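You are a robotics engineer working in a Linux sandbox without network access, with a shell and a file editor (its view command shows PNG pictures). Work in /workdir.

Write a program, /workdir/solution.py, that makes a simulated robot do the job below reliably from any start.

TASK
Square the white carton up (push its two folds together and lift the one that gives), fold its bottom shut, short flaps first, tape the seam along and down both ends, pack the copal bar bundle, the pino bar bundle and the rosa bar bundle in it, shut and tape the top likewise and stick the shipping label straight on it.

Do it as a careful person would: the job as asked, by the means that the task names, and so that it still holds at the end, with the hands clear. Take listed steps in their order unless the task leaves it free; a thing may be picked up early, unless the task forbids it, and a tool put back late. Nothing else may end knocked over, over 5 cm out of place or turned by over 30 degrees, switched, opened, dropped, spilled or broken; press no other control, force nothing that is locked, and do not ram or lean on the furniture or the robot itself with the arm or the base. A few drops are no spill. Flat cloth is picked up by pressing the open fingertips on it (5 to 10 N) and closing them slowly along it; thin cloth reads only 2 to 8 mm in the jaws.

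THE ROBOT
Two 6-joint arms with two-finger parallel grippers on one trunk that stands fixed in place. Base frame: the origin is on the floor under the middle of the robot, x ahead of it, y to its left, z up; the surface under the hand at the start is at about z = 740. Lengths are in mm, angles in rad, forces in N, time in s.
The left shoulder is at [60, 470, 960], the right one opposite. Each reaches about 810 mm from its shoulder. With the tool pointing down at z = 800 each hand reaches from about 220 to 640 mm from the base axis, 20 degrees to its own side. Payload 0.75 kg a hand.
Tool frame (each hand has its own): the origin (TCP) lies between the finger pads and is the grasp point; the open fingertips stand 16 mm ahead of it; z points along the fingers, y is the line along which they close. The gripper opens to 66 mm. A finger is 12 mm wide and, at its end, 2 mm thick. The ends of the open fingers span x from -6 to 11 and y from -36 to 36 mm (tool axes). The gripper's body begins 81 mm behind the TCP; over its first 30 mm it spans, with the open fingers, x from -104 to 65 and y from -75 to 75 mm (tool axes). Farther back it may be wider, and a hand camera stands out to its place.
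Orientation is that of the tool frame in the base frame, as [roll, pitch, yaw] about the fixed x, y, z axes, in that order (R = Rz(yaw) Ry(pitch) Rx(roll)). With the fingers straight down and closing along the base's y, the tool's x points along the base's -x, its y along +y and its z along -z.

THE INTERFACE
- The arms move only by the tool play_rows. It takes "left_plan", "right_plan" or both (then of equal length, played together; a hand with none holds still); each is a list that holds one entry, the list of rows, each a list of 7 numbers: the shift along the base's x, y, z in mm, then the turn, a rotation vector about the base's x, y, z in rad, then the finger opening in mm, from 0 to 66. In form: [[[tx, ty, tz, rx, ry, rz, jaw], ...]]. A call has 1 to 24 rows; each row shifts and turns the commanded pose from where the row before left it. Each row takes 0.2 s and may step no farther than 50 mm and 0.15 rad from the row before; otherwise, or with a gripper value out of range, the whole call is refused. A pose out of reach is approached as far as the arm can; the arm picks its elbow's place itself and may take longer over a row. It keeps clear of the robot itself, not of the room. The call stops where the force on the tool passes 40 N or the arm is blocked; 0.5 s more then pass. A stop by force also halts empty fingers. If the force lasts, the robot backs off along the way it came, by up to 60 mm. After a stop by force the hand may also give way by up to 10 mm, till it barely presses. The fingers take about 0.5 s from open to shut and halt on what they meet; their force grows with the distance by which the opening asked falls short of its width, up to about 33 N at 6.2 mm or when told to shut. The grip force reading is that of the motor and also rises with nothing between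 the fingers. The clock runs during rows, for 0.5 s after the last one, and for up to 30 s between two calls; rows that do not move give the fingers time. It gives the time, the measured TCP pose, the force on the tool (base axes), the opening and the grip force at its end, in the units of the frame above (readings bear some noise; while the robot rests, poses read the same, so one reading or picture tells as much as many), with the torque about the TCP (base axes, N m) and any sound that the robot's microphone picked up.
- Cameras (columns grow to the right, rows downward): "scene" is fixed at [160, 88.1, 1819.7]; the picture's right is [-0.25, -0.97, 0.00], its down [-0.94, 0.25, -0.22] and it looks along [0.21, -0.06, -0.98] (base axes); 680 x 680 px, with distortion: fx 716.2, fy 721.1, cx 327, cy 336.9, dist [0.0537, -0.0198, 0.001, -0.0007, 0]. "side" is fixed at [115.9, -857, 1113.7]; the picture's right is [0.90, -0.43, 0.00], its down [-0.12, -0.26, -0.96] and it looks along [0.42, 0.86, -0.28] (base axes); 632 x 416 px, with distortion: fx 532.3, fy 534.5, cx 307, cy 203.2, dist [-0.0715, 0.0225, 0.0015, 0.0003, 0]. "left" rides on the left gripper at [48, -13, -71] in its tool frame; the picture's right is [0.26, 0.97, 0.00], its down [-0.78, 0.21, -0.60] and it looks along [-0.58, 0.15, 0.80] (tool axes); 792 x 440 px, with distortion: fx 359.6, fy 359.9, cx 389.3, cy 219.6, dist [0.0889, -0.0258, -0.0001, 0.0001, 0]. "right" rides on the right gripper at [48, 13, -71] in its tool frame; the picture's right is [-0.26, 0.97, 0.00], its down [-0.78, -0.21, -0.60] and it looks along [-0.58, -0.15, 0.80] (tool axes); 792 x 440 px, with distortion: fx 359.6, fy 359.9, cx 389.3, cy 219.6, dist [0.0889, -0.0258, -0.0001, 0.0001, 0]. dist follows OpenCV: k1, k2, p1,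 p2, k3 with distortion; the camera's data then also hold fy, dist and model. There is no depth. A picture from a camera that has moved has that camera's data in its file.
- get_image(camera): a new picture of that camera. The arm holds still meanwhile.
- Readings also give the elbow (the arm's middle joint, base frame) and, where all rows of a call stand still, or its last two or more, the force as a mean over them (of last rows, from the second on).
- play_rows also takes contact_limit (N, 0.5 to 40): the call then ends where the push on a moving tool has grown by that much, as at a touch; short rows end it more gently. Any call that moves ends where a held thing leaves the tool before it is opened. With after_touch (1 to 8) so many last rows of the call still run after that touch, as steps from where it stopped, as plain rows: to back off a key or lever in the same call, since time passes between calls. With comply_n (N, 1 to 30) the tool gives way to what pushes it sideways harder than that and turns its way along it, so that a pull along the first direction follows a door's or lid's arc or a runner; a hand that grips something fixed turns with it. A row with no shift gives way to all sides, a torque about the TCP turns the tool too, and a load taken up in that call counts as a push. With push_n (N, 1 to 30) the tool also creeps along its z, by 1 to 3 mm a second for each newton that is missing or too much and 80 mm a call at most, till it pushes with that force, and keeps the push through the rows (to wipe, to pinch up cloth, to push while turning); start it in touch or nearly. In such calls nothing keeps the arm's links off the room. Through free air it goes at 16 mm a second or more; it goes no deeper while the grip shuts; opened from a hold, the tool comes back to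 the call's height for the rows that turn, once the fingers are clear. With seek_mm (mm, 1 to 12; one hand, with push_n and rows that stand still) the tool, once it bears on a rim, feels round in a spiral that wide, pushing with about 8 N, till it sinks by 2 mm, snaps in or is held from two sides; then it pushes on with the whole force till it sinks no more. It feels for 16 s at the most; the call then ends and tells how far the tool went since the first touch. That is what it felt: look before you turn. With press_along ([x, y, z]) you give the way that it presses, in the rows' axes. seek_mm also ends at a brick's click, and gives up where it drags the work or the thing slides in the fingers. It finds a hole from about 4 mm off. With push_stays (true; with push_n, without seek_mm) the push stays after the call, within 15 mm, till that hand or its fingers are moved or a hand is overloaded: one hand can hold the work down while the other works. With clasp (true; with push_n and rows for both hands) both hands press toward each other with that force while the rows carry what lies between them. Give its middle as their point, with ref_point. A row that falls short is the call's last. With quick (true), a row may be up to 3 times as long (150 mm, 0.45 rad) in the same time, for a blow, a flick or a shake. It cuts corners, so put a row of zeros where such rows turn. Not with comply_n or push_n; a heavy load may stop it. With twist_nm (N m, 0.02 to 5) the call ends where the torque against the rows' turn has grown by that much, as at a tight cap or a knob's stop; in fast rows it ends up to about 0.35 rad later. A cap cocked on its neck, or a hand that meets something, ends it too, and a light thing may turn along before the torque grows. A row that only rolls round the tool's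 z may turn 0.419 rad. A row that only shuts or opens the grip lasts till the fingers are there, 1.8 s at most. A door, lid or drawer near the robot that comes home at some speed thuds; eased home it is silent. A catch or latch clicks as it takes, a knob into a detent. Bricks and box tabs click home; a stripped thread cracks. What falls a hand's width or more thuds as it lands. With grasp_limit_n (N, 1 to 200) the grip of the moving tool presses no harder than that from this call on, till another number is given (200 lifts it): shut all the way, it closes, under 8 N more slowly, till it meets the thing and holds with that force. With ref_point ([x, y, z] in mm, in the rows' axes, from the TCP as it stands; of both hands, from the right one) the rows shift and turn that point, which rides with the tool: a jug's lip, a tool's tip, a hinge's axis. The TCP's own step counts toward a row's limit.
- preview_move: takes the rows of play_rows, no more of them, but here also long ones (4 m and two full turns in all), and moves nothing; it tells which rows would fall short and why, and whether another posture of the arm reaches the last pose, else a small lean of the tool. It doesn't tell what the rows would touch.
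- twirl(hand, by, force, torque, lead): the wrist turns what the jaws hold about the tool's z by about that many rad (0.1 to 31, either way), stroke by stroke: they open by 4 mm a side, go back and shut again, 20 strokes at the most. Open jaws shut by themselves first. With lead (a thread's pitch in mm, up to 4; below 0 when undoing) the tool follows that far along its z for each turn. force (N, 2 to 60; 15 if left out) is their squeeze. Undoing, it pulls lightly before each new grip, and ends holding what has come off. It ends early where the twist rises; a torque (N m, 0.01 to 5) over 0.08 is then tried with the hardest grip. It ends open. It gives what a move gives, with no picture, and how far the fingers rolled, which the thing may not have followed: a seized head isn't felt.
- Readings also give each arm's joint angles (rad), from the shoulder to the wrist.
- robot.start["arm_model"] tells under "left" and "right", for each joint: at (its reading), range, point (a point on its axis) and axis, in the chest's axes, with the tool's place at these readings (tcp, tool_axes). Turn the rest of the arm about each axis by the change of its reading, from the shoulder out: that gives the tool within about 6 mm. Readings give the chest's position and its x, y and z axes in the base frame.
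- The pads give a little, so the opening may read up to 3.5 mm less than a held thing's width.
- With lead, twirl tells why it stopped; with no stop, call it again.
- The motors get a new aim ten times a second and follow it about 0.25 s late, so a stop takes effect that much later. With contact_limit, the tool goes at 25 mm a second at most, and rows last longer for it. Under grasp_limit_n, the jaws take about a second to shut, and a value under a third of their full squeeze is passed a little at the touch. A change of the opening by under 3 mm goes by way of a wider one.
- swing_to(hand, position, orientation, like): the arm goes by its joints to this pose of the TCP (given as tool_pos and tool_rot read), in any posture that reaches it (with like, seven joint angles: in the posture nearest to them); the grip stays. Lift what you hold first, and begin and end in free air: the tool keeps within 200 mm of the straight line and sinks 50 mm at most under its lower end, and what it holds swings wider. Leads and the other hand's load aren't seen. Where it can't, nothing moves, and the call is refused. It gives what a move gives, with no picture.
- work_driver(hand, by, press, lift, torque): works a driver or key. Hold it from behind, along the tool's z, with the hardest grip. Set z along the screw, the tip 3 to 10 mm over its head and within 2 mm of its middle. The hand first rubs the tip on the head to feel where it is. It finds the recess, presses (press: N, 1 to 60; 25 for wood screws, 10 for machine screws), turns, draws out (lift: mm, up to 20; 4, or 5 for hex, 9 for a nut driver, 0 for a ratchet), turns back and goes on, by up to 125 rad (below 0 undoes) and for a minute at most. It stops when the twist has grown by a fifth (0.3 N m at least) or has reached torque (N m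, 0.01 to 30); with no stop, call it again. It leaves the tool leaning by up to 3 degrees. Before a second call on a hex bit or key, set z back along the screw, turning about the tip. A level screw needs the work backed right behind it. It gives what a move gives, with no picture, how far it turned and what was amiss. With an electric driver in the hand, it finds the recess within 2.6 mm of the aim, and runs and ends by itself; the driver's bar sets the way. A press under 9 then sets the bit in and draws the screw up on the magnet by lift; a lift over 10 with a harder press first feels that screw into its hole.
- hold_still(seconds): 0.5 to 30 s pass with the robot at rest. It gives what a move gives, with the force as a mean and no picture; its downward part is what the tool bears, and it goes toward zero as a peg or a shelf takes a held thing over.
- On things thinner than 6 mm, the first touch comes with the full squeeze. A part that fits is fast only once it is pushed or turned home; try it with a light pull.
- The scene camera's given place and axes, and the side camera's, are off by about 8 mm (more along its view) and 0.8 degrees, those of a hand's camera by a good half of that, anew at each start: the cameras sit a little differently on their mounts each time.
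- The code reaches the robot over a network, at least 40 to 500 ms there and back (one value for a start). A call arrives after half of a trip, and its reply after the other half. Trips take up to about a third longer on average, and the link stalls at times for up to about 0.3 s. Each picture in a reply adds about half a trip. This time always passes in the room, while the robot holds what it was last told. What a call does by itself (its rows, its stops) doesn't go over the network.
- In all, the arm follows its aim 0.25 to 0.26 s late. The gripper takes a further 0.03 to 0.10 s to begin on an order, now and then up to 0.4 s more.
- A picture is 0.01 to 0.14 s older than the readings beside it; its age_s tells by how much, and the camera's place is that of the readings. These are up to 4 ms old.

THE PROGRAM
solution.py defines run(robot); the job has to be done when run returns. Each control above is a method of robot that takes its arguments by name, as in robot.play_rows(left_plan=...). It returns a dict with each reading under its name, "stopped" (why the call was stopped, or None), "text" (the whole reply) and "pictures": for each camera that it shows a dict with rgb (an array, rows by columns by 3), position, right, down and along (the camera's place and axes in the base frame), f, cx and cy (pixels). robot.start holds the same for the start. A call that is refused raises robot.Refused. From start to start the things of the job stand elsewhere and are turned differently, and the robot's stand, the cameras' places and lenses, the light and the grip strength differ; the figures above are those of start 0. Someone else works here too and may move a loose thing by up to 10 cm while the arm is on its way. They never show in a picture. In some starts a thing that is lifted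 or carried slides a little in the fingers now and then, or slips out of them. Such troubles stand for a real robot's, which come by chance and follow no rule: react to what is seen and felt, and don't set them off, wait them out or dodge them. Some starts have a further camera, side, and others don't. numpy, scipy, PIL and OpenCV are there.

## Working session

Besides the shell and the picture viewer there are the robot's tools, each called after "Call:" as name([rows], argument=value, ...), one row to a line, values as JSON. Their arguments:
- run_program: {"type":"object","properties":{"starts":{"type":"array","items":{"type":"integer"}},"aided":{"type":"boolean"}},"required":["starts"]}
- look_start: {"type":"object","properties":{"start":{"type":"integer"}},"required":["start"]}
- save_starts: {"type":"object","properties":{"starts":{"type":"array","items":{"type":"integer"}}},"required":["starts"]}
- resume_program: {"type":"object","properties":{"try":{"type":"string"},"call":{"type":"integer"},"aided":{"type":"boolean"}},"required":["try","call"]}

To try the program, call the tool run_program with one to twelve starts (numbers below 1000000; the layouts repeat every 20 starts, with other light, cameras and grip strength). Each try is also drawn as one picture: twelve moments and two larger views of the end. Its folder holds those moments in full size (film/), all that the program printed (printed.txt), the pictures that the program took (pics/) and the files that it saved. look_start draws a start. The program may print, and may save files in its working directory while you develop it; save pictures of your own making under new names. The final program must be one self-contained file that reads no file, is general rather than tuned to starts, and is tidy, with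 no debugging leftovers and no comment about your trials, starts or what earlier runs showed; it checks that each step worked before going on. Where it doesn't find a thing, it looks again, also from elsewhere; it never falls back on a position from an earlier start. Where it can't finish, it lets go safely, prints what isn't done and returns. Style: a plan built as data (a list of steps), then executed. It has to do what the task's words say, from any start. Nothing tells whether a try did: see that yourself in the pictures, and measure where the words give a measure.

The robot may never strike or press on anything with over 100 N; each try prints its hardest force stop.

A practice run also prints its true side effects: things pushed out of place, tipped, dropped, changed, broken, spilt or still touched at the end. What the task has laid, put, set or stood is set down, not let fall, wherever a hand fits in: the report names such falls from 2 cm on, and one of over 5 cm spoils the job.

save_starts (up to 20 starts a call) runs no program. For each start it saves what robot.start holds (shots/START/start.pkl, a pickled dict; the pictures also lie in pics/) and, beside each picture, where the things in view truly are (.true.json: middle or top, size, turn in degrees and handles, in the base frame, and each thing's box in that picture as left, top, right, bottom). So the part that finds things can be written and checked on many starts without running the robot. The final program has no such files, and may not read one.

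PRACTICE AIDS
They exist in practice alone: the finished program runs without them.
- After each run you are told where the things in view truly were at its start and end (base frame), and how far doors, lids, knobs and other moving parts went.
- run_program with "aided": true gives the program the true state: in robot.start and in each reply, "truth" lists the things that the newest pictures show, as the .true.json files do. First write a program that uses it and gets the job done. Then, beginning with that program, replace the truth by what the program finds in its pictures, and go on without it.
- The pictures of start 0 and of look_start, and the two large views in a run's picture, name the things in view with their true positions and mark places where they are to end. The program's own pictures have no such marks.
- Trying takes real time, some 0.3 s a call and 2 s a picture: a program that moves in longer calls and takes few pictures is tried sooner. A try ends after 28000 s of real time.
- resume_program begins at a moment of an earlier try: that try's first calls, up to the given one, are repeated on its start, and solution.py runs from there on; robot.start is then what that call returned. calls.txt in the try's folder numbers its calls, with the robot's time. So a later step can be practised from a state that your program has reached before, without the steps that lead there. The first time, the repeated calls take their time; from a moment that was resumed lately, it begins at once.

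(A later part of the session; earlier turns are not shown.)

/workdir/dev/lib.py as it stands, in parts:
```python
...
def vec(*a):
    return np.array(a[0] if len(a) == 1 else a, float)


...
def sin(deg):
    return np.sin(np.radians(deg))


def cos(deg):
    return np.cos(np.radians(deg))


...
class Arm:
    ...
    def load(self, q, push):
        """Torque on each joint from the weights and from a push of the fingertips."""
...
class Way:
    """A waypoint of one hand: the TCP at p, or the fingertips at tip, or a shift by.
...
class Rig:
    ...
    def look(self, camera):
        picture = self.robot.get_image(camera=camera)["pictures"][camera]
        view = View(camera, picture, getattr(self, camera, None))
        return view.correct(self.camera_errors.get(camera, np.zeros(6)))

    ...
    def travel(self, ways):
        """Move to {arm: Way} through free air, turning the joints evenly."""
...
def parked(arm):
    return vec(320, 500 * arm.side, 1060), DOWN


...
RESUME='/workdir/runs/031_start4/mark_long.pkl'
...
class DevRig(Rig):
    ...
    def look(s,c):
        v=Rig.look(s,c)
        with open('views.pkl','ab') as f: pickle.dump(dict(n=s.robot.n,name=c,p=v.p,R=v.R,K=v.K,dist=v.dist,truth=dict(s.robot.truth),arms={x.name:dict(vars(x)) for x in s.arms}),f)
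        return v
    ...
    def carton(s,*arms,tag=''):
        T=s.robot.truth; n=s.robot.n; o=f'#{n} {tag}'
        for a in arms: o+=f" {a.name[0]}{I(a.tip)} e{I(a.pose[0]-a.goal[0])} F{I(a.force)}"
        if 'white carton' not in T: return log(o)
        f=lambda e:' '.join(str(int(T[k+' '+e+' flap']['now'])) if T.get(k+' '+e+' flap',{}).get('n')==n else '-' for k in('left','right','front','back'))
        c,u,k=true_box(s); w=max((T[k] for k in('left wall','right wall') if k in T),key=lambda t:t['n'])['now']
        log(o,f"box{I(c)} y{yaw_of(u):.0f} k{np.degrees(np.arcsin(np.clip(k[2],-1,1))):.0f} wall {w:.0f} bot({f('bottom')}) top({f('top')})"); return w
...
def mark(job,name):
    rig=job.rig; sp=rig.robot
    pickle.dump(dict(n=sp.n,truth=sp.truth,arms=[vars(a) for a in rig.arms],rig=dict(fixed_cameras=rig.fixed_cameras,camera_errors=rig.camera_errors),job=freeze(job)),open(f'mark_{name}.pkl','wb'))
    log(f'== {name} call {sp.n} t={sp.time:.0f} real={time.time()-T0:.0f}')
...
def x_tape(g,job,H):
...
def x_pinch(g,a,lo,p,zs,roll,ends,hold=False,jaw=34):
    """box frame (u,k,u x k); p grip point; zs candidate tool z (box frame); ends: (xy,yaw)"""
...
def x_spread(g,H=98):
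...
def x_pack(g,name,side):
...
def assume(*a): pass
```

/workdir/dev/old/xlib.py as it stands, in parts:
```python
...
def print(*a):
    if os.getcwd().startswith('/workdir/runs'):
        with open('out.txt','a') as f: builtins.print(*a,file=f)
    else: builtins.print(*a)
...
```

```bash
cd /workdir/dev; cat aid.py; for f in e21 e23 e44 e47; do echo "#### $f"; cat $f.py; done; for f in mk.py dry.py o show.py vw.py loc.py cam.py; do echo "#### $f"; cat $f; done
```

```text
def true_flat(g):
    c=g.robot.truth['white carton']; u=heading(c['yaw']); return vec(*c['centre'][:2],TABLE),u,np.cross(Z,u)
def true_box(g):
    """centre, long axis, tube axis (to the top) from the freshest truth"""
    T=g.robot.truth; n=max(t['n'] for k,t in T.items() if 'wall' in k or 'flap' in k); F={k:t for k,t in T.items() if t['n']==n}; M={}
    for s,(a,b) in dict(left=(-106.8,0),right=(106.8,0),front=(0,-66.8),back=(0,66.8)).items():
        k=s+' wall' if s!='front' else 'white carton'
        if k in F: M[(a,0,b)]=F[k]['centre']
        for e,sg in(('top',1),('bottom',-1)):
            if f'{s} {e} flap' in F: M[(a,sg*(44 if a else 48),b)]=F[f'{s} {e} flap']['pivot']
    if max((T[k] for k in('left wall','right wall') if k in T),key=lambda t:t['n'])['now']<60: return true_flat(g)
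    m,p=vec(list(M)),vec(list(M.values())); Q=Rotation.align_vectors(p-p.mean(0),m-m.mean(0))[0].as_matrix()
    return p.mean(0)-Q@m.mean(0),Q[:,0],Q[:,1]
def true_stand(g):
    c,u,k=true_box(g); u=unit(u*[1,1,0]); u=u*np.sign(u@vec(1,-1,0)); return vec(c[0],c[1],TABLE),u,np.cross(Z,u)
def leaning(toward,tilt,x):
    return frame(toward*sin(tilt)-Z*cos(tilt),x)
def x_roll(g,c1,y1):
    R=g.right; o,u,v=true_flat(g); y0=yaw_of(u); phi=35
    def at(t,back=0,lift=0,**k):
        a=90*t; u=heading(y0+(y1-180-y0)*t); B=turn(u,-a)@frame(Z,u); c=o+(c1-o)*t+Z*(68.6*cos(a)+113*sin(a)+lift)
        Q=B@frame(vec(0,sin(phi),-cos(phi)),-Y); return Way(tip=c+B@vec(106.8,-86,-4)-back*Q[:,2],R=Q,**k)
    w=at(0,75,jaw=36)
    g.travel({g.left:Way(*parked(g.left)),R:Way(tip=w.tip+Z*70,R=w.R,jaw=36)})
    g.go({R:[w,at(0),stay(),stay(3,jaw=0)]},speed=90)
    g.go({R:[at(t,lift=1+4*t) for t in np.arange(1,11)/10]+[stay()]},speed=150); g.carton(R)
    g.go({R:[stay(3,jaw=30),at(1,60,15),Way(by=Z*50)]}); g.carton()
def x_short(g,H):
    L,R=g.arms; o,u,n=true_stand(g)
    Q={L:leaning(u,25,Z),R:leaning(-u,5,-n)}; D={L:-u,R:u}
    def F(a,th,r,f=0,up=0):
        d=D[a]; m=d*cos(th)+Z*sin(th)
        return Way(tip=o+d*106.8+Z*(H-4+up)+d*up*.4*(a is L)+r*(Z*cos(th)-d*sin(th))+(2*m+Q[a][:,0]*6*np.clip((th-60)/20,-1,1) if a is L else 4*m),R=Q[a],jaw=0,push=-m*f)
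    g.travel({a:F(a,-18,50,0,70) for a in g.arms})
    g.go({a:[F(a,-18,50)] for a in g.arms})
    g.go({a:[F(a,t,48,min(4,t/10)) for t in(0,20,40,60,75,90)] for a in g.arms},speed=70); g.carton(L,R)
    g.go({a:[F(a,t,42,5) for t in(105,120,138)]+[stay()] for a in g.arms},speed=70); g.carton(L,R)
    g.go({a:[F(a,t,42,5) for t in(155,)]+[stay()] for a in g.arms},speed=40); g.carton(L,R)
    g.call('hold_still',seconds=10); g.look('side')
    g.go({a:[F(a,115,45,2),F(a,90,45),F(a,90,45,0,110)] for a in g.arms}); g.carton()
def x_long(g,H,s=-20):
    L,R=g.arms; o,u,n=true_stand(g); h=heading(yaw_of(u)-35)
    def FL(th,roll,f=0,up=0):
        Q=turn(h,-roll)@leaning(h,35,-Z); m=n*cos(th)+Z*sin(th)
        return Way(tip=o+u*s+n*66.8+Z*(H+up)+44*(Z*cos(th)-n*sin(th))+6*m-Q[:,1]*28,R=Q,jaw=54,push=-m*f)
    def FR(th,f=0,up=0):
        m=-n*cos(th)+Z*sin(th)
        return Way(tip=o+u*s-n*66.8+Z*(H+up)+44*(Z*cos(th)+n*sin(th))+6*m,R=leaning(n,40,Z),jaw=0,push=-m*f)
    g.travel({L:FL(-18,22,0,70),R:FR(-18,0,70)})
    g.go({L:[FL(-18,22)],R:[FR(-18)]})
    for ts in((0,20,40),(60,75,90,90)):
        g.go({L:[FL(t,22,min(7,t/6)) for t in ts],R:[FR(t,min(7,t/6)) for t in ts]},speed=60); g.carton(L,R)
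    g.go({L:[FL(90,5,7),FL(90,0,16),stay()]},speed=80); g.carton(L,R)
    g.go({R:[Way(by=Z*20-n*20),Way(by=Z*70-n*70)]}); g.carton(L)
def x_place(g,H,o2,y2):
    R=g.right; o,u,v=true_stand(g)
    grip=lambda o,u,h:dict(tip=o-np.cross(Z,u)*66.8+Z*(H+h),R=frame(-Z,-u))
    g.travel({R:Way(**grip(o,u,125),jaw=40)})
    g.go({R:[Way(**grip(o,u,-10)),stay(4,jaw=0)]},speed=120); g.carton(R); u2=heading(y2)
    g.go({R:[Way(by=Z*8),Way(**grip(o2,u2,-2)),Way(**grip(o2,u2,-10),rows=3),stay(3,jaw=30)]},speed=100); g.carton(R)
    g.go({R:[Way(by=Z*110)]})
ROLLER=vec(235,-34.5,0)
GRIP_P,GRIP_R=vec(27,0,-16),leaning(X,53,Z)
def gun_way(P,T,lean,**k):
    G=frame(np.cross(Z,T),-Z*cos(lean)-T*sin(lean)); return Way(P+G@(GRIP_P-ROLLER),G@GRIP_R,**k)
def gun_say(g,tag=''):
    R=g.right; t=g.robot.truth.get('red tape gun'); p,Q=R.pose; G=Q@GRIP_R.T; o=p-G@GRIP_P
    log(tag,'gun',[I((vec(x)-o)@G) for x in(t['handles'][0],t['centre'])] if t['n']==g.robot.n else 'unseen','w',R.width)
def x_gun(g,job):
    R=g.right; g.travel({R:Way(vec(380,-470,1000),DOWN,50)}); g.look('right'); t=g.robot.truth['red tape gun']; G=frame(Z,heading(t['yaw'])); p=vec(t["handles"][0])+G@vec(40,0,-6)
    Q=max((frame(-Z,heading(t['yaw']+d)) for d in(0,-3,3,-6,6,-9,9)),key=lambda Q:min(2,R.slack(p,Q),R.slack(p+Z*200+Q[:,0]*90,Q))); gx=Q[:,0]
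    job.gun=p,Q
    g.travel({R:Way(p+Z*110,Q)}); g.go({R:[Way(p+Z*15),Way(p,rows=3),stay()]}); g.thing('red tape gun')
    g.go({R:[stay(6,jaw=0)]},grasp_limit_n=13); R.carried=3.5,GRIP_R.T@(vec(105,15,0)-GRIP_P)
    g.go({R:[Way(p+200*(Z*sin(a)+gx*(1-cos(a))*.7)) for a in(15,30,45,60)]+[Way(by=Z*30),stay(2)]},speed=100); gun_say(g)
    g.go({R:[stay(3),Way(p+Z*290)]},grasp_limit_n=200); gun_say(g)
def gun_fix(g):
    global GRIP_P,GRIP_R
    R=g.right; t=g.robot.truth['red tape gun']; assert t['n']==g.robot.n; p,Q=R.pose; h,c=[(vec(x)-p)@Q for x in(t['handles'][0],t['centre'])]
    d=c-h; psi=np.degrees(np.arctan2(d[2],d[0])); GRIP_R=leaning(X,psi,Z); GRIP_P=vec(94.3,16,0)-GRIP_R@c; log('grip',GRIP_P,round(psi))
def x_ungun(g,job):
    R=g.right; p,Q=job.gun; gx=Q[:,0]; p=p-gx*8
    g.travel({R:Way(p+Z*260+gx*80,Q)})
    g.go({R:[Way(p+205*(Z*sin(a)+gx*(1-cos(a)))+Z*a*.5) for a in(55,45,35,25,15,7,0)]+[stay()]},speed=80); g.thing('red tape gun'); g.carton(R); R.carried=0,Z
    g.go({R:[stay(4,jaw=50),Way(by=Z*120)]}); g.thing('red tape gun')
def peek(g,a,p,target,rolls=range(-180,180,20)):
    Q=max((gaze(a,p,target,r) for r in rolls),key=lambda Q:min(40,a.slack(p,Q))-10*abs(a.ik(p,Q)[5])); g.travel({a:Way(p,Q,66)}); g.call('hold_still',seconds=.5); return g.look(a.name)
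class Stroke:
    def __init__(s,g,o,T,H): s.g,s.o,s.T,s.H=g,o,T,H; s.last=vec(-150,30,5,0,0)
    def W(s,x,h,lean,ft=0,fz=0,**k): return gun_way(s.o+s.T*x+Z*(s.H+h),s.T,lean,push=s.T*ft+Z*fz,**k)
    def __call__(s,*ks,speed=40,say=True):
        ws=[]; g=s.g; R=g.right
        for k in ks:
            k=np.r_[k,0,0][:5]; d=k-s.last; m=int(max(norm(d[:2])/(.2*speed),abs(d[2])/5,norm(d[3:])/2))+1
            ws+=[s.W(*x) for x in np.linspace(s.last,k,m+1)[1:]]; s.last=k
        g.go({R:ws+[stay()]},speed=240); p,Q=R.pose; G=Q@GRIP_R.T; P=p+G@(ROLLER-GRIP_P)-s.o; B=vec(s.T,np.cross(s.T,Z),Z)
        t=g.robot.truth['red tape gun']; h,c=vec(t['handles'][0]),vec(t['centre']); d=unit(c-h); e=unit(np.cross(G[:,2],d)); P2=h+d*225.9-e*73.3-s.o
        cut='snap' in str(g.reply.get('heard'))
        if say or cut: log(f'#{g.robot.n} {I(k)} roller{I(B@P-[0,0,s.H])} true{I(B@P2-[0,0,s.H])} w{R.width} F{I(B@R.force)} box{I(B@(true_stand(g)[0]-s.o))[:2]}')
        return cut
def x_label_pick(g,tilt=25):
    L=g.left; t=g.robot.truth['shipping label']; c=vec(t['centre']); h=heading(t['yaw']+90); P=c-h*31
    Q=max((leaning(h,90-tilt,np.cross(Z,h)*s) for s in(1,-1)),key=lambda Q:-abs(L.ik(P,Q)[5])); log(t)
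    g.travel({L:Way(tip=P-h*35+Z*80,R=Q,jaw=26)}); g.go({L:[Way(tip=P-h*30),Way(tip=P,rows=4),stay()]}); g.look('left')
    g.go({L:[stay(4,jaw=0)]}); g.say('shut',arms=[L]); g.thing('shipping label'); g.look('left')
    g.go({L:[Way(by=Z*15-h*5)]},speed=30); g.say('up',arms=[L]); g.thing('shipping label'); g.look('side')
    g.go({L:[Way(by=Z*40-h*30)]},speed=40); g.say('up',arms=[L]); g.thing('shipping label'); g.look('side'); g.look('left'); return h,Q
_choose=choose
def choose(what,margin,options,wanted=10):
    t=time.time(); o=_choose(what,lambda o,e:margin(o,e-1000)+1000,options,wanted+1000); m=margin(o,-np.inf)
    log('  ',what,[getattr(x,'name',None) or np.round(x).astype(int).tolist() for x in o],f'm{m:.0f}',f'{time.time()-t:.0f}s' if time.time()-t>1 else '')
    if m<0 and not os.getcwd().startswith('/tmp/dry'): raise Trouble('there is no room to '+what)
    return o
def x_tape(g,job,H):
    L,R=g.arms; x_gun(g,job); o,u,n=true_stand(g); T=-u; do=Stroke(g,o,T,H)
    g.travel({R:do.W(-150,30,5)}); g.go({R:[stay(2)],L:[Way(push=-Z*22)]}); gun_fix(g)
    do((-134,-42,-25),speed=100,say=False); do((-108,-42,-25,7),(-108,-10,-25,7,3),(-106,8,-25,6,3),(-103,16,-24,4,2),(-96,16,-22,3,0),(-92,11,-20,2,-6),speed=30)
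    do((-50,11,-12,3,-6)); assert R.width<22.6
    P=o+n*54+T*20+Z*(H+5); Q=leaning(heading(yaw_of(u)-60),48,-Z)
    g.go({L:[Way(by=Z*25),Way(tip=P+Z*25,R=Q,jaw=0),Way(tip=P+Z*2),Way(tip=P,push=-Z*20,rows=2)]},speed=90)
    do((20,11,-12,2,-6),(90,11,30,2,-6),speed=50)
    do((112,10,45,2,-4),(122,6,50,1,-4),(125,0,52,0,-2),speed=25); do((113,-2,54,-7),speed=25); do((113,-34,54,-7,-2),speed=25)
    if not do((114,-40,35,-4),(116,-40,22,-4)): do((150,-40,20),(185,60,5),speed=80)
    do((160,-30,10),(170,50,5),speed=100,say=False); x_ungun(g,job)
def x_pinch(g,a,lo,p,zs,roll,ends,hold=False,jaw=34):
    """box frame (u,k,u x k); p grip point; zs candidate tool z (box frame); ends: (xy,yaw)"""
    c0,u0,k0=true_box(g); u0=unit(u0*[1,1,0]); u0=u0*np.sign(u0@vec(1,-2,0)); y0=yaw_of(u0); r0=90*round(np.degrees(np.arctan2(k0[2],k0@np.cross(Z,u0)))/90)
    C=vec(list(itertools.product((-108,108),(lo,113),(-68.6,68.6))))
    def build(o):
        (x1,y1,w1),z,sg=o; Q0=frame(z,np.cross(X,z)*sg)
        def at(t,back=0,lift=0,**k):
            u=heading(y0+(w1-y0)*t); B=turn(u,r0+roll*t)@frame(Z,u); c=c0+(vec(x1,y1,0)-c0)*t; c[2]=TABLE-(C@B[2]).min()+lift
            return Way(tip=c+B@(p-back*Q0[:,2]),R=B@Q0,**k)
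        return [at(0,65,110,jaw=jaw),at(0,65),at(0)]+[at(t,lift=1+4*t) for t in np.arange(1,11)/10]+[at(1,55,15,jaw=30),at(1,55,70)]
    W=build(choose('roll',lambda o,e:room({a:build(o)},(),e),mixes(ends,zs,(1,-1))))
    g.travel({a:W[0]}); 
    if hold: W[2].push=unit(W[2].R[:,2]*[1,1,0])*5
    g.go({a:W[1:3]+[stay(),stay(3,jaw=0)]},speed=80); g.carton(a,tag=a.width)
    if hold: g.go({g.left:[Way(by=Z*30),Way(by=Z*80+Y*130)],a:[Way()]})
    g.go({a:W[3:13]+[stay()]}); g.carton(a)
    g.go({a:[stay(3,jaw=30)]+W[13:]}); g.carton()
def x_spread(g,H=98):
    L,R=g.arms; o,u,n=true_stand(g)
    def build(a,opt):
        t,w,r=opt; d=n*a.side; Q=leaning(turn(Z,w)@-d,t,-Z)@turn(Z,r)
        def F(th,f=0,up=0,gap=6):
            m=d*cos(th)-Z*sin(th); return Way(tip=o+d*66.8+Z*(H+up)+48*(Z*cos(th)+d*sin(th))-gap*m,R=Q,jaw=0,push=m*f)
        return [F(0,0,70,26),F(0,0,0,26),F(0,0,0,14),F(20,4,0,9)]+[F(t,7) for t in(40,60,80,100,110)]+[F(90,3),F(60,0,0,15),F(60,0,90,15)]
    W={a:build(a,choose('spread',lambda o,e:room({a:build(a,o)},(),e),mixes((30,40),(0,25,-25,50),(180,90,-90) if a is R else(0,90,-90)))) for a in g.arms}; log('both',room(W))
    g.travel({a:W[a][0] for a in W}); g.go({a:W[a][1:9]+[stay(8)] for a in W},speed=80); g.carton(L,R); g.go({a:W[a][9:] for a in W}); g.carton()
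def x_pack(g,name,side):
    L,R=g.arms; o,u,n=true_stand(g); t=g.robot.truth[name+' bar bundle']; c=vec(t['centre']); b=heading(t['yaw']+90)
    walls=[Block(o+u*s*106.8+Z*80,frame(Z,u),(2,66,80)) for s in(1,-1)]+[Block(o+n*s*66.8+Z*49,frame(Z,u),(106,2,49)) for s in(1,-1)]
    def build(opt):
        lean,off,sg=opt; Q=leaning(X,lean,-X); p=vec(off,0,-1); A=frame(Z,b*sg); B=turn(u,18*side)@frame(Z,u); P=o+n*41*side+Z*(21+4*abs(side))
        return [Way(tip=c+A@p+Z*100,R=A@Q,jaw=50),Way(tip=c+A@p),Way(tip=c+A@p+Z*195,jaw=34)],[Way(tip=o+n*15*side+B@p+Z*205,R=B@Q,jaw=34),Way(tip=P+B@p+Z*25-n*side*2),Way(tip=P+B@p)]
    A,B=build(choose('pack',lambda o,e:min(room({L:build(o)[0]},(),e),room({L:build(o)[1]},walls,e)),mixes((10,20,28),(0,20,-20),(1,-1)),3))
    for w in A[2:]+B: w.jaw=None
    g.travel({L:A[0]}); g.go({L:[A[1],stay(2),stay(4,jaw=0)]},speed=100); g.go({L:A[2:]}); g.carton(L,tag=L.width); g.travel({L:B[0]}); g.go({L:B[1:]+[stay()]},speed=100); g.carton(L); g.look('left')
    g.go({L:[stay(4,jaw=40),Way(by=-L.goal[1][:,2]*25),B[0]]},speed=100); t=g.robot.truth[name+' bar bundle']; log(name,I((vec(t['centre'])-o)@frame(Z,u)),t['yaw']+90-yaw_of(u),t['tilt'])
def assume(*a): pass
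#### e21
def experiment(job,g,L,R):
    for a,P,z in ((R,vec(440,-370,TABLE),-Z*cos(25)+X*sin(25)),(L,vec(420,330,TABLE),-Z*cos(35)-Y*sin(35)),(L,vec(225,20,TABLE),-Z*cos(25)-X*sin(25))):
        Q=frame(z,-X)
        g.travel({a:Way(tip=P+Z*130,R=Q,jaw=0)}); g.go({a:[Way(tip=P+Z*12)]})
        for h in np.arange(5,-8,-1.5):
            g.go({a:[Way(tip=P+Z*h)]},speed=15)
            if a.force[2]>12: break
        g.verbose=True; r=unit((P-a.shoulder)*[1,1,0]); t=np.cross(Z,r)
        for d in (-Z,-Z+t*5,-Z+t*10,-Z-t*5,-Z-t*10,-Z,-Z+r*2,-Z-r*2,-Z*2.5,Z*10):
            try: g.go({a:[Way(tip=P+Z*h+d),Way()]},speed=30)
            except Trouble: pass
        g.verbose=False; g.go({a:[Way(by=Z*130)]})
    g.travel({L:Way(vec(350,200,950),DOWN)})
    o,u,v=true_flat(g); g.carton(); P=o+u*65+Z*12
    g.travel({R:Way(tip=P+Z*100,R=frame(-Z,-v),jaw=66)}); g.go({R:[Way(tip=P+Z*10)]}); g.verbose=True
    g.go({R:[Way(tip=P-Z*5),Way()]},speed=30); g.carton()
    g.go({R:[Way(tip=P-Z*5+[-40,-20,0],R=turn(Z,-20)@frame(-Z,-v)),Way()]},speed=60); g.carton()
    g.go({R:[Way(tip=P-Z*5+[-20,-30,0],R=turn(Z,-2)@frame(-Z,-v)),Way()]},speed=60); g.carton()
    g.go({R:[Way(by=Z*80)]}); g.carton(); mark(job,'flat')
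#### e23
def experiment(job,g,L,R):
    o,u,v=true_flat(g); o=o-v*15
    QL,QR=leaning(u,33,-v),leaning(-u,25,-v); A=o-u*107; C=o+u*237
    g.travel({L:Way(tip=A-u*7+Z*90,R=QL,jaw=0),R:Way(tip=C+u*7+Z*90,R=QR,jaw=0)})
    g.go({L:[Way(tip=A-u*7+Z*16),Way(by=-Z*12,rows=3)],R:[Way(tip=C+u*7+Z*16),Way(by=-Z*12)]})
    A[2],C[2]=g.feel_down([L,R]); g.carton(L,R); C[2]+=5.5
    g.go({L:[Way(tip=A-u*7+Z*.7),Way(tip=A+u*2+Z*.7),stay()],R:[Way(tip=C+u*7),Way(tip=C-u*2)]},speed=15); g.carton(L,R)
    g.go({L:[Way(tip=A,push=u*24-Z*5,rows=5)],R:[Way(tip=C,push=-u*24)]},speed=25); g.carton(L,R)
    arc=lambda a,fu,fz:Way(tip=C+u*130*(cos(a)-1)+Z*130*(sin(a)-sin(2)),push=-u*fu-Z*fz)
    g.go({R:[arc(10,24,-2),stay()]},speed=25); g.carton(R)
    g.go({R:[arc(20,14,-2),arc(32,10,-2)],L:[Way(push=u*14-Z*5),Way(push=u*10-Z*5)]},speed=40); assert g.carton(L,R)>15
    g.go({R:[arc(45,9,0),arc(60,8,2),arc(72,7,6),arc(84,5,14)],L:[Way(push=u*f-Z*4) for f in(9,8,6,2)]},speed=50); g.carton(R)
    g.go({L:[Way(by=Z*35-u*12),Way(by=Z*130-u*110)]}); g.carton(R)
    g.go({R:[arc(98,3,14),arc(110,1,13),arc(122,0,12),arc(134,0,11),stay()]},speed=50); g.carton(R)
    g.call('hold_still',seconds=8)
    g.go({R:[arc(120,0,8),arc(105,0,5),arc(97,0,0),Way(by=u*8+Z*25)]},speed=60); assert g.carton()>80; mark(job,'square')
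    o,u,v=true_flat(g); P=o-v*18+Z*108
    QL,QR=leaning(u,72,-Z),leaning(-u,80,-Z)
    g.travel({L:Way(tip=P-u*135+Z*70,R=QL,jaw=0),R:Way(tip=P+u*135+Z*70,R=QR,jaw=36)})
    g.go({L:[Way(tip=P-u*122)],R:[Way(tip=P+u*122)]})
    def both(P,a,f=7):
        return Way(tip=P-u*110,push=u*f),Way(tip=P+u*110,R=turn(u,-a)@leaning(-u,90-10*cos(a),-Z),push=-u*f)
    def run2(ws,**k): g.go(dict(zip((L,R),zip(*ws))),**k); g.carton(L,R)
    run2([both(P,0,0),both(P,0),both(P,0)],speed=30)
    run2([both(P+Z*25,0),both(P+Z*55,15)],speed=60)
    run2([both(P+Z*h+v*a*0.65,a) for h,a in((75,30),(85,45),(80,60),(65,75),(40,90))],speed=90)
    P=P+v*58.5+Z*23
    run2([both(P,90),both(P,90,0)],speed=30)
    g.go({L:[Way(by=-u*20),Way(by=Z*130-u*80)],R:[Way(by=u*20),Way(by=Z*160+u*30)]}); g.carton(); assert true_box(g)[2][2]<-0.9; mark(job,'stand')
    g.look('scene'); o,u,v=true_stand(g); log(o,u)
    grip=lambda o,u,h:dict(tip=o-np.cross(Z,u)*66.8+Z*h,R=frame(-Z,-u))
    g.travel({R:Way(**grip(o,u,290),jaw=36)})
    g.go({R:[Way(**grip(o,u,146)),stay(3,jaw=0)]},speed=120); g.carton(R)
    o2,u2=vec(365,-170,TABLE),heading(-22)
    g.go({R:[Way(by=Z*12),Way(**grip(o2,u2,158)),Way(**grip(o2,u2,146),rows=3),stay(3,jaw=30)]},speed=100); g.carton(R)
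    g.go({R:[Way(by=Z*110)]}); g.look('scene'); o,u,v=true_stand(g); log(o,u); mark(job,'placed')
    for d in (u,-u):
        H=o+d*106.8+Z*157; Q=frame(-Z,-v); F=lambda s,h:Way(tip=H-d*s+Z*h,R=Q,jaw=0)
        g.go({R:[F(-20,95),F(-13,58)]})
        for s,h in((8,40),(30,18),(38,3),(38,60),(38,3),(28,-22),(36,3),(36,70)):
            g.go({R:[F(s,h),stay()]},speed=45); g.carton(R)
    g.look('scene'); g.carton(); mark(job,'short')
#### e44
def experiment(job,g,L,R):
    x_gun(g,job); o,u,n=true_stand(g); T=-u; do=Stroke(g,o,T,163)
    g.travel({R:do.W(-150,30,5)}); g.go({R:[stay(2)],L:[Way(push=-Z*22)]}); gun_fix(g)
    do((-134,-44,-18),speed=100,say=False); do((-107,-44,-18,7),(-107,-10,-18,7,3),speed=25)
    do((-106,8,-18,6,3),(-103,15,-18,4,2),(-96,15,-18,3,0),(-90,11,-18,3,-6),speed=25)
    do((-50,11,-12,3,-6)); assert R.width<22.6
    P=o+n*54+T*20+Z*168; Q=leaning(heading(yaw_of(u)-60),48,-Z); do.o=o
    g.go({L:[Way(by=Z*25),Way(tip=P+Z*25,R=Q,jaw=0),Way(tip=P+Z*2),Way(tip=P,push=-Z*20,rows=2)]},speed=90)
    do((20,11,-12,2,-6),(90,11,30,2,-6))
    do((112,10,45,2,-4),(122,6,50,1,-4),(125,-3,52,0,-2),speed=25)
    for k in((113,-9,54,-7),(113,-25,54,-7,-2),(113,-42,54,-7,-2),(116,-42,66,-4),(116,-12,66,-4),(113,-12,66,-7),(113,-45,66,-7,-2)):
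        do(k,speed=25)
        if k[1]==-42 and k[2]==54 and ('rip' in str(g.reply.get('heard')) or last): break
        last='rip' in str(g.reply.get('heard'))
    for k in[(108.6+max(12,30*cos(30+l))-1,-42,l,-3) for l in(35,26,17)]+[(150,-40,20),(170,0,10),(185,60,5)]:
        if do(k): break
    do((170,-30,5),(170,50,5),speed=100)
    g.go({L:[Way(by=Z*30),Way(by=Z*60+Y*100)]}); x_ungun(g,job); mark(job,'back')
    o,u,n=true_stand(g)
    peek(g,L,o-u*220+n*30+Z*250,o-u*108+Z*130)
    peek(g,R,o+u*190-n*130+Z*200,o+u*108+Z*130)
#### e47
def experiment(job,g,L,R):
    assume(375,-140,-37,-90); x_tape(g,job,163); mark(job,'back')
    x_pinch(g,R,-50,vec(106.8,95,-44),[vec(0,sin(e),cos(e)) for e in(30,38,22)],-90,[(380,-130,w) for w in(-50,-65,-80,-95)],hold=True,jaw=28)
    assume(380,-130,-65,-180)
    x_pinch(g,R,-50,vec(106.8,86,4),[vec(0,-cos(e),sin(e)) for e in(45,35,55)],-90,[(350,-115,w) for w in(-45,-55,-65,-80,-95)])
    assume(350,-115,-50,90); x_spread(g); g.travel({R:Way(*parked(R))})
    for name,side in(('copal',-1),('pino',1),('rosa',0)): x_pack(g,name,side)
    g.carton(); g.look('left'); mark(job,'packed')
#### mk.py
#!/usr/bin/env python3
# mk.py exp.py [RUN mark]  -> builds solution.py (and dev/lib.py)
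import sys,glob,pickle,py_compile,os,time
os.chdir('/workdir/dev'); a=sys.argv[1:]; R=None
src=''.join(open(f).read() for f in sorted(glob.glob('src/*.py')))
if len(a)>1:
    R=glob.glob(f'/workdir/runs/{a[1]}{"" if "_" in a[1] else "*"}/mark_{a[2]}.pkl')[0]; print('resume',R.split('/')[3],'call',pickle.load(open(R,'rb'))['n'])
lib=src+f'RESUME={R!r}\n'+open('harness.py').read()+open('aid.py').read()
open('lib.py','w').write(lib)
if a: open('../solution.py','w').write(lib+open(a[0]).read()); py_compile.compile('../solution.py',doraise=True)
print(time.strftime('%d %H:%M'))
#### dry.py
# dry.py [START]: kinematic dry run of solution.py
import sys,os; sys.path.insert(0,'/workdir'); sys.path.insert(0,'/workdir/dev')
import solution as S, cam, numpy as np
os.makedirs('/tmp/dry',exist_ok=True); os.chdir('/tmp/dry'); os.system('rm -f *.pkl')
class Fake:
    class Refused(Exception): pass
    def __init__(s,a=0):
        s.start=cam.start(int(a)); s.start['truth']=list(cam.truth(int(a)).values()); s.r={k:v for k,v in s.start.items() if k not in('truth','arm_model')}; s.r['stopped']=None
    def out(s,t):
        for a in JOB.rig.arms:
            p,R=a.fk(a.ik(*a.goal)-a.offsets); s.r[a.name+'_tool_pos']=p; s.r[a.name+'_tool_rot']=S.Rotation.from_matrix(R).as_euler('xyz'); s.r[a.name+'_gripper_width']=a.jaw
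        s.r['time']+=t; return dict(s.r)
    def play_rows(s,**k): return s.out(len((k.get('left_plan') or k['right_plan'])[0])*.2+.8)
    def swing_to(s,**k): return s.out(3)
    def hold_still(s,seconds): return s.out(seconds+.3)
    def get_image(s,camera): return {'pictures':{camera:s.start['pictures'].get(camera,s.start['pictures']['scene'])}}
S.gun_fix=lambda g:None; S.fit_errors=lambda v,a:({},0); S.DevRig.carton=S.DevRig.thing=lambda *a,**k:90
if '-v' not in sys.argv: S.DevRig.say=lambda *a,**k:None
import traceback
def play(s,paths,**k):
    for arm,path in paths.items():
        sl=[arm.slack(p,R) for p,R,*_ in path]; i=np.argmin(sl)
        if sl[i]<5: print('SLACK',round(sl[i]),arm.name,path[i][0],np.round(arm.ik(*path[i][:2]),2).tolist(),[f.line[:90] for f in traceback.extract_stack() if f.name not in('go','travel','play','settle')][-1])
    old=S.Arm.slack; S.Arm.slack=lambda *a:1; S.Rig.play(s,paths,**k); S.Arm.slack=old
S.DevRig.play=play
if os.environ.get('ST'):
    x,y,a=map(float,os.environ['ST'].split(',')); S.true_stand=lambda g:(S.vec(x,y,740),S.heading(a),S.heading(a+90))
def setbox(x,y,a,r):
    u=S.heading(a); S.true_box=lambda g:(S.vec(x,y,800),u,S.turn(u,r)@S.heading(a+90)); S.true_stand=lambda g:(S.vec(x,y,740),u,S.heading(a+90))
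S.assume=setbox
JOB=S.dev_job(Fake(*[a for a in sys.argv[1:] if a!='-v'])); S.experiment(JOB,JOB.rig,JOB.rig.left,JOB.rig.right); print('time',round(JOB.rig.robot.time))
#### o
#!/bin/bash
date +%H:%M; for f in /workdir/runs/$1*/out.txt; do echo "--- $(basename $(dirname $f))"; sed 's/  */ /g; s/\[ /[/g; s/None/-/g; s/, /,/g; s/play_ //' $f | cut -c1-${2:-220}; done
#### show.py
import sys
from cam import *
# show.py run cols scale [filters...]
run=glob.glob(f'/workdir/runs/{sys.argv[1]}*')[0]; cols=int(sys.argv[2]); sc=float(sys.argv[3]); flt=sys.argv[4:]
fs=[f for f in sorted(glob.glob(run+'/pics/*.png')) if '/000_' not in f and (not flt or any(x in f.split('/')[-1] for x in flt))]
if flt and flt[0]=='film': fs=sorted(glob.glob(run+'/film/*.png'))
ims=[]
for f in fs:
    im=cv2.resize(np.array(Image.open(f).convert('RGB')),None,fx=sc,fy=sc,interpolation=cv2.INTER_AREA if sc<1 else cv2.INTER_CUBIC)
    im=(255*(im/255.)**0.8).astype(np.uint8)
    cv2.putText(im,f.split('/')[-1][:-4],(4,16),0,0.5,(255,255,0),1); ims.append(im)
grid(ims,cols,'/workdir/v/a.jpg'); print(len(ims))
#### vw.py
from lib import *
from cam import grid
from PIL import Image
def views(run):
    """calibrated Views of a run, with .truth"""
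    d=glob.glob(f'/workdir/runs/{run}*')[0]; rec=readlog(os.path.basename(d),'views.pkl'); fs=sorted(glob.glob(d+'/pics/*.png'),key=lambda f:int(os.path.basename(f).split('_')[0]))[-len(rec):]; out=[]
    for r,f in zip(rec,fs):
        assert r['name'] in f,(r['name'],f)
        v=View.__new__(View); v.__dict__.update(r); v.rgb=np.array(Image.open(f).convert('RGB')); v.file=f; v.arm=None
        if v.name in r['arms']: v.arm=Arm.__new__(Arm); v.arm.__dict__.update(r['arms'][v.name])
        out.append(v)
    return out
def plane(v,o,a,b,ra,rb,s=1):
    A,B=np.meshgrid(np.arange(*ra,s),np.arange(rb[1],rb[0],-s)); uv=v.project(o+A[...,None]*a+B[...,None]*b).astype(np.float32)
    return cv2.remap(v.rgb,uv[...,0],uv[...,1],cv2.INTER_CUBIC)
def crop(v,P,r,k):
    x,y=I(v.project(P)); im=np.pad(v.rgb,((r,r),(r,r),(0,0)))[max(y,0):max(y,0)+2*r,max(x,0):max(x,0)+2*r]; return cv2.resize(im,None,fx=k,fy=k,interpolation=cv2.INTER_CUBIC)
def out(ims,cols,gamma=.75): grid([(255*(i/255.)**gamma).astype(np.uint8) for i in ims],cols,'/workdir/v/a.jpg')
#### loc.py
from vw import *
import sys
def calviews(run):
    V=views(run); m=pickle.load(open(glob.glob(f'/workdir/runs/{run}*/mark_cal.pkl')[0],'rb')); out=[]
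    for v in V:
        if v.n>m['n']: continue
        e=m['rig']['camera_errors'][v.name]
        if v.arm:
            p,R=v.arm.fk(v.arm.read+v.arm.offsets); v.mount=R.T@(v.p-p),R.T@v.R; v.read=v.arm.read; v.arm.offsets=m['arms'][v.name=='right']['offsets']
        else: v.mount=v.p,v.R
        out.append(v.correct(e))
    return out,m
def match(a,b):
    s=a[1]@b[1].T; best=s.argmax(1); s2,s1=np.partition(s,-2,axis=1)[:,-2:].T
    k=np.flatnonzero((1-s1<.6*(1-s2))&(s.argmax(0)[best]==np.arange(len(best)))); return k,best[k]
def pointmap(V):
    F=[features(v) for v in V]; M=[{} for v in V]
    for i,j in itertools.combinations(range(len(V)),2):
        if not(F[i] and F[j]): continue
        a,b=match(F[i],F[j]); ra,rb=F[i][0][a]@V[i].R.T,F[j][0][b]@V[j].R.T; n=np.cross(ra,rb); d=V[j].p-V[i].p; nn=(n*n).sum(1)
        ta=(np.cross(d,rb)*n).sum(1)/nn; tb=(np.cross(d,ra)*n).sum(1)/nn; A=V[i].p+ra*ta[:,None]; B=V[j].p+rb*tb[:,None]
        for k in np.flatnonzero((norm(A-B)<1.5)&(nn>.1)&(ta>50)&(tb>50)):
            M[i].setdefault(a[k],[]).append((A[k]+B[k])/2); M[j].setdefault(b[k],[]).append((A[k]+B[k])/2)
    return [(vec([np.median(m[k],0) for k in m]),f[1][list(m)]) for m,f in zip(M,F) if len(m)>5]
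def locate(v,M):
    f=features(v); P=[];B=[]
    for m in M:
        a,b=match(f,m); P+=list(m[0][b]); B+=list(f[0][a])
    P,B=vec(P),vec(B)
    if len(P)<10: return None
    res=lambda x:(unit((P-v.p-x[:3])@(spin(x[3:]/1000)@v.R))-B)
    k=norm(res(np.zeros(6)))<.1; P,B=P[k],B[k]
    if len(P)<10: return None
    x=np.zeros(6)
    for s in(.01,.002): x=least_squares(lambda x:res(x).ravel(),x,loss='cauchy',f_scale=s).x
    return x,(norm(res(x))<.004).sum()
if __name__=='__main__':
    V,m=calviews(sys.argv[1]); print([I(a['offsets']*1000) for a in m['arms']],{k:np.r_[e[:3],e[3:]*1000] for k,e in m['rig']['camera_errors'].items()}); M=pointmap(V)
    for v in V+[v for r in sys.argv[2:] for v in views(r) if v.arm]:
        r=locate(v,M)
        if r: x=r[0]; print(v.file[14:],x,r[1],'tip err',x[:3]+np.cross(x[3:]/1000,v.arm.tip-v.p) if v.arm else '')
#### cam.py
import numpy as np, cv2, json, pickle, glob
from PIL import Image
def project(p, P):
    P=np.asarray(P,float)
    d=P-np.asarray(p['position'])
    z=d@np.asarray(p['along']); x=d@np.asarray(p['right'])/z; y=d@np.asarray(p['down'])/z
    k1,k2,p1,p2,k3=p.get('dist',[0]*5)
    r2=x*x+y*y; r2=np.minimum(r2,2.5); s=1+k1*r2+k2*r2*r2+k3*r2**3
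    xd=x*s+2*p1*x*y+p2*(r2+2*x*x); yd=y*s+p1*(r2+2*y*y)+2*p2*x*y
    uv=np.stack([p['cx']+p['f']*xd,p['cy']+p.get('fy',p['f'])*yd],-1)
    uv[z<1]=-1e4
    return uv
def ray(p,uv):
    uv=np.asarray(uv,float).reshape(-1,1,2)
    K=np.array([[p['f'],0,p['cx']],[0,p.get('fy',p['f']),p['cy']],[0,0,1]])
    n=cv2.undistortPoints(uv,K,np.asarray(p.get('dist',[0]*5),float)).reshape(-1,2)
    return n[:,:1]*np.asarray(p['right'])+n[:,1:]*np.asarray(p['down'])+np.asarray(p['along'])
def hit(p,uv,z):
    d=ray(p,uv); o=np.asarray(p['position'])
    return o+d*((z-o[2])/d[:,2:])
def ortho(p,z=740,x=(120,800),y=(-700,500),s=1):
    xs=np.arange(x[1],x[0],-s); ys=np.arange(y[1],y[0],-s)
    P=np.stack(np.broadcast_arrays(xs[:,None],ys[None,:],z),-1)
    uv=project(p,P).astype(np.float32)
    return cv2.remap(p['rgb'],uv[...,0],uv[...,1],cv2.INTER_CUBIC)
def load(f):
    p=json.load(open(f[:-4]+'.json')); p['rgb']=np.array(Image.open(f).convert('RGB')); return p
def start(i): return pickle.load(open(f'/workdir/shots/{i}/start.pkl','rb'))
def truth(i):
    T={}
    for f in glob.glob(f'/workdir/shots/{i}/pics/*.true.json'):
        for t in json.load(open(f))['things']: T[t['name']]=t
    return T
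def grid(ims,cols,out,q=88):
    h=max(i.shape[0] for i in ims); w=max(i.shape[1] for i in ims)
    rows=(len(ims)+cols-1)//cols
    W=np.zeros((rows*h,cols*w,3),np.uint8)
    for k,i in enumerate(ims):
        if i.ndim==2: i=np.stack([i]*3,-1)
        W[(k//cols)*h:(k//cols)*h+i.shape[0],(k%cols)*w:(k%cols)*w+i.shape[1]]=i
    Image.fromarray(W).save(out,quality=q)
```

View /workdir/start0/pics/000_scene.png

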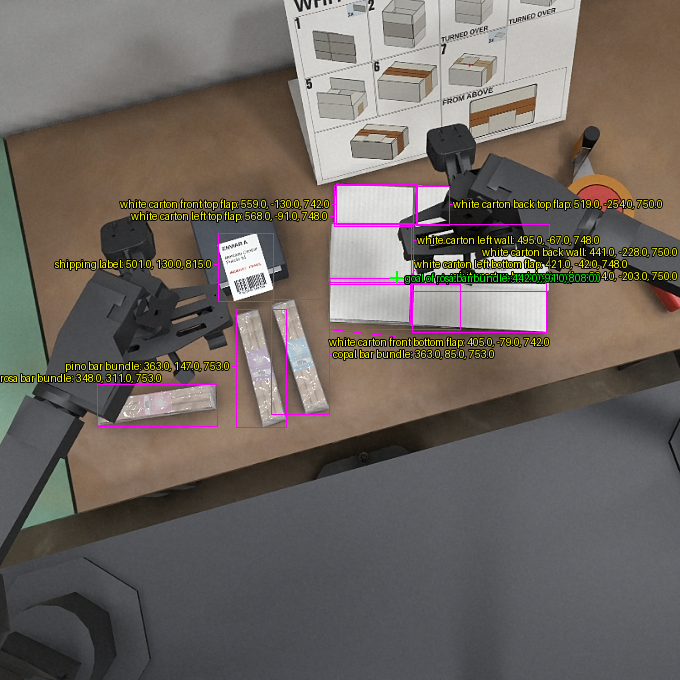

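```bash
cd /workdir/dev; cat > e47.py <<'E'
def experiment(job,g,L,R):
    assume(375,-140,-37,-90); x_tape(g,job,163); mark(job,'back')
    x_pinch(g,R,-50,vec(106.8,90,-44),[vec(0,sin(e),cos(e)) for e in(34,40,28)],-90,[(400,-120,w) for w in(-50,-65,-35,-80)],hold=True,jaw=28)
    assume(400,-120,-50,-180)
    x_pinch(g,R,-50,vec(106.8,86,4),[vec(0,-cos(e),sin(e)) for e in(35,27,45,55)],-90,[(340,-90,w) for w in(-70,-55,-85,-100,-130,-160,-190,-220)])
    assume(340,-90,-70,90); x_spread(g); g.travel({R:Way(*parked(R))})
    for name,side in(('copal',-1),('pino',1),('rosa',0)): x_pack(g,name,side)
    g.carton(); g.look('left'); mark(job,'packed')
E
./mk.py e47.py 031 long; python3 dry.py 4; python3 - <<'E'
import sys; sys.path.insert(0,'/workdir/dev')
from lib import *
m=pickle.load(open(RESUME,'rb'))
for k,t in m['truth'].items(): print(k,{a:b for a,b in t.items() if a not in('name','box','n')})
E
```

```text
resume 031_start4 call 142
23 01:00
 gun unseen w 0
 gun unseen w 0
#153 [-92  11 -20   2  -6] roller[-92   0  11] true[-367 -121 -207] w0 F[ 1 -1  0] box[0 0]
#154 [-50  11 -12   3  -6] roller[-50   0  11] true[-367 -121 -207] w0 F[ 1 -1  0] box[0 0]
#156 [90 11 30  2 -6] roller[90  0 11] true[-367 -121 -207] w0 F[ 1 -1  0] box[0 0]
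#157 [125   0  52   0  -2] roller[125   0   0] true[-367 -121 -207] w0 F[ 1 -1  0] box[0 0]
#158 [113  -2  54  -7   0] roller[113   0  -2] true[-367 -121 -207] w0 F[ 1 -1  0] box[0 0]
#159 [113 -34  54  -7  -2] roller[113   0 -34] true[-367 -121 -207] w0 F[ 1 -1  0] box[0 0]
#160 [116 -40  22  -4   0] roller[116   0 -40] true[-367 -121 -207] w0 F[ 1 -1  0] box[0 0]
#161 [185  60   5   0   0] roller[185   0  60] true[-367 -121 -207] w0 F[ 1 -1  0] box[0 0]
== back call 166 t=74 real=0
   roll [[400, -120, -80], [0, 1, 1], -1] m2 
   roll [[340, -90, -100], [0, -1, 1], -1] m-50 
SLACK -8 right [ 374.8 -204.6  986.7] [0.46, 0.69, 1.06, 0.62, 2.15, 0.77] g.go({a:[stay(3,jaw=30)]+W[13:]}); g.carton()
   spread [40, 50, 0] m-5 
   spread [30, 0, 180] m33 
both -4.848103382218596
SLACK 3 right [ 369.5 -198.6  986.1] [0.49, 0.66, 1.08, 0.58, 2.11, 0.67] g.travel({a:W[a][0] for a in W}); g.go({a:W[a][1:9]+[stay(8)] for a in W},speed=80); g.car
SLACK -5 left [438.3 -45.8 977.2] [0.75, 0.99, 0.4, 0.64, 1.46, -1.14] g.travel({a:W[a][0] for a in W}); g.go({a:W[a][1:9]+[stay(8)] for a in W},speed=80); g.car
   pack [20, 0, 1] m1 
SLACK -4 left [435.2 -45.4 972.2] [0.77, 0.98, 0.42, 0.59, 1.46, -1.01] g.travel({L:A[0]}); g.go({L:[A[1],stay(2),stay(4,jaw=0)]},speed=100); g.go({L:A[2:]}); g.c
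copal [-138   63   13] 79.0 0
   pack [10, -20, 1] m2 
SLACK 3 left [342. -65. 959.] [1.18, 0.87, 0.58, -0.3, 1.5, -0.07] g.travel({L:A[0]}); g.go({L:[A[1],stay(2),stay(4,jaw=0)]},speed=100); g.go({L:A[2:]}); g.c
SLACK 3 left [342. -65. 959.] [1.18, 0.87, 0.58, -0.3, 1.5, -0.07] g.go({L:[stay(4,jaw=40),Way(by=-L.goal[1][:,2]*25),B[0]]},speed=100); t=g.robot.truth[name
pino [-240   44   13] 50.0 0
   pack [20, 0, 1] m9 
rosa [-372   89   13] 279.0 0
== packed call 205 t=203 real=1
time 203
white carton {'centre': [405.0, -83.0, 854.0], 'size': [210.0, 96.0, 4.0], 'yaw': 143.0, 'tilt': 90, 'foot_top_z': [806.0, 902.0]}
copal bar bundle {'centre': [352.0, 61.0, 753.0], 'size': [34.0, 175.0, 25.0], 'yaw': -81.0, 'tilt': 0, 'foot_top_z': [740.0, 765.0]}
inside {'top': [365.0, -137.0, 896.0], 'size': [198.0, 118.0], 'yaw': 143.0}
pino bar bundle {'centre': [299.0, 151.0, 753.0], 'size': [34.0, 175.0, 25.0], 'yaw': -110.0, 'tilt': 0, 'foot_top_z': [740.0, 765.0]}
rosa bar bundle {'centre': [296.0, 290.0, 753.0], 'size': [34.0, 175.0, 25.0], 'yaw': 119.0, 'tilt': 0, 'foot_top_z': [740.0, 765.0]}
shipping label {'centre': [471.0, 183.0, 815.0], 'size': [60.0, 90.0, 0.0], 'yaw': -72.0, 'tilt': 0, 'foot_top_z': [814.0, 816.0]}
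label feeder {'centre': [507.0, 195.0, 777.0], 'size': [120.0, 118.0, 75.0], 'yaw': -72.0, 'tilt': 0, 'foot_top_z': [740.0, 815.0]}
left bottom flap {'centre': [424.0, -180.0, 897.0], 'handles': [[391.0, -182.0, 897.0]], 'moves': 'turns', 'axis': [-0.6, -0.8, 0.0], 'pivot': [450.0, -200.0, 898.0], 'now': 91.6, 'shut_open': [90.0, 0.0]}
front bottom flap {'centre': [385.0, -110.0, 902.0], 'handles': [[397.0, -150.0, 902.0]], 'moves': 'turns', 'axis': [0.8, -0.6, 0.0], 'pivot': [405.0, -83.0, 902.0], 'now': 89.7, 'shut_open': [90.0, 0.0]}
left wall {'centre': [450.0, -200.0, 854.0], 'moves': 'turns', 'axis': [0.0, 0.0, 1.0], 'pivot': [410.0, -251.0, 854.0], 'now': 89.5, 'shut_open': [90.0, 0.0]}
left top flap {'centre': [454.0, -191.0, 777.0], 'handles': [[454.0, -191.0, 752.0]], 'moves': 'turns', 'axis': [0.54, 0.84, 0.0], 'pivot': [454.0, -191.0, 810.0], 'now': 0.0, 'shut_open': [90.0, 0.0]}
back bottom flap {'centre': [344.0, -163.0, 902.0], 'handles': [[331.0, -123.0, 902.0]], 'moves': 'turns', 'axis': [-0.8, 0.6, 0.0], 'pivot': [324.0, -190.0, 902.0], 'now': 90.2, 'shut_open': [90.0, 0.0]}
front top flap {'centre': [405.0, -82.0, 773.0], 'handles': [[406.0, -82.0, 748.0]], 'moves': 'turns', 'axis': [-0.8, 0.6, 0.0], 'pivot': [405.0, -83.0, 806.0], 'now': -1.7, 'shut_open': [90.0, 0.0]}
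back wall {'centre': [324.0, -190.0, 854.0], 'moves': 'turns', 'axis': [0.0, 0.0, 1.0], 'pivot': [241.0, -126.0, 854.0], 'now': 90.5, 'shut_open': [90.0, 0.0]}
right bottom flap {'centre': [305.0, -93.0, 898.0], 'handles': [[337.0, -91.0, 898.0]], 'moves': 'turns', 'axis': [0.6, 0.8, 0.0], 'pivot': [279.0, -73.0, 898.0], 'now': 89.8, 'shut_open': [90.0, 0.0]}
right wall {'centre': [279.0, -73.0, 854.0], 'moves': 'turns', 'axis': [0.0, 0.0, 1.0], 'pivot': [319.0, -22.0, 854.0], 'now': 89.5, 'shut_open': [90.0, 0.0]}
back top flap {'centre': [325.0, -189.0, 773.0], 'handles': [[326.0, -188.0, 748.0]], 'moves': 'turns', 'axis': [0.8, -0.6, 0.0], 'pivot': [324.0, -190.0, 806.0], 'now': 2.5, 'shut_open': [90.0, 0.0]}
right top flap {'centre': [279.0, -73.0, 776.0], 'handles': [[279.0, -73.0, 752.0]], 'moves': 'turns', 'axis': [-0.6, -0.8, 0.0], 'pivot': [279.0, -73.0, 810.0], 'now': -0.0, 'shut_open': [90.0, 0.0]}
leaflet {'centre': [627.0, -122.0, 873.0], 'size': [420.0, 193.0, 265.0], 'yaw': -86.0, 'tilt': 0, 'foot_top_z': [740.0, 1005.0]}
red tape gun {'centre': [466.0, -473.0, 769.0], 'size': [307.0, 125.0, 58.0], 'yaw': -3.0, 'tilt': 0, 'foot_top_z': [740.0, 798.0], 'handles': [[371.0, -484.0, 769.0]]}
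clear sliding lid {'centre': [315.0, 718.0, 749.0], 'size': [192.0, 158.0, 18.0], 'yaw': -90.0, 'tilt': 0, 'foot_top_z': [740.0, 758.0]}
canela bar bundle {'centre': [485.0, 713.0, 757.0], 'size': [29.0, 175.0, 34.0], 'yaw': 0.0, 'tilt': 0, 'foot_top_z': [740.0, 774.0]}
```

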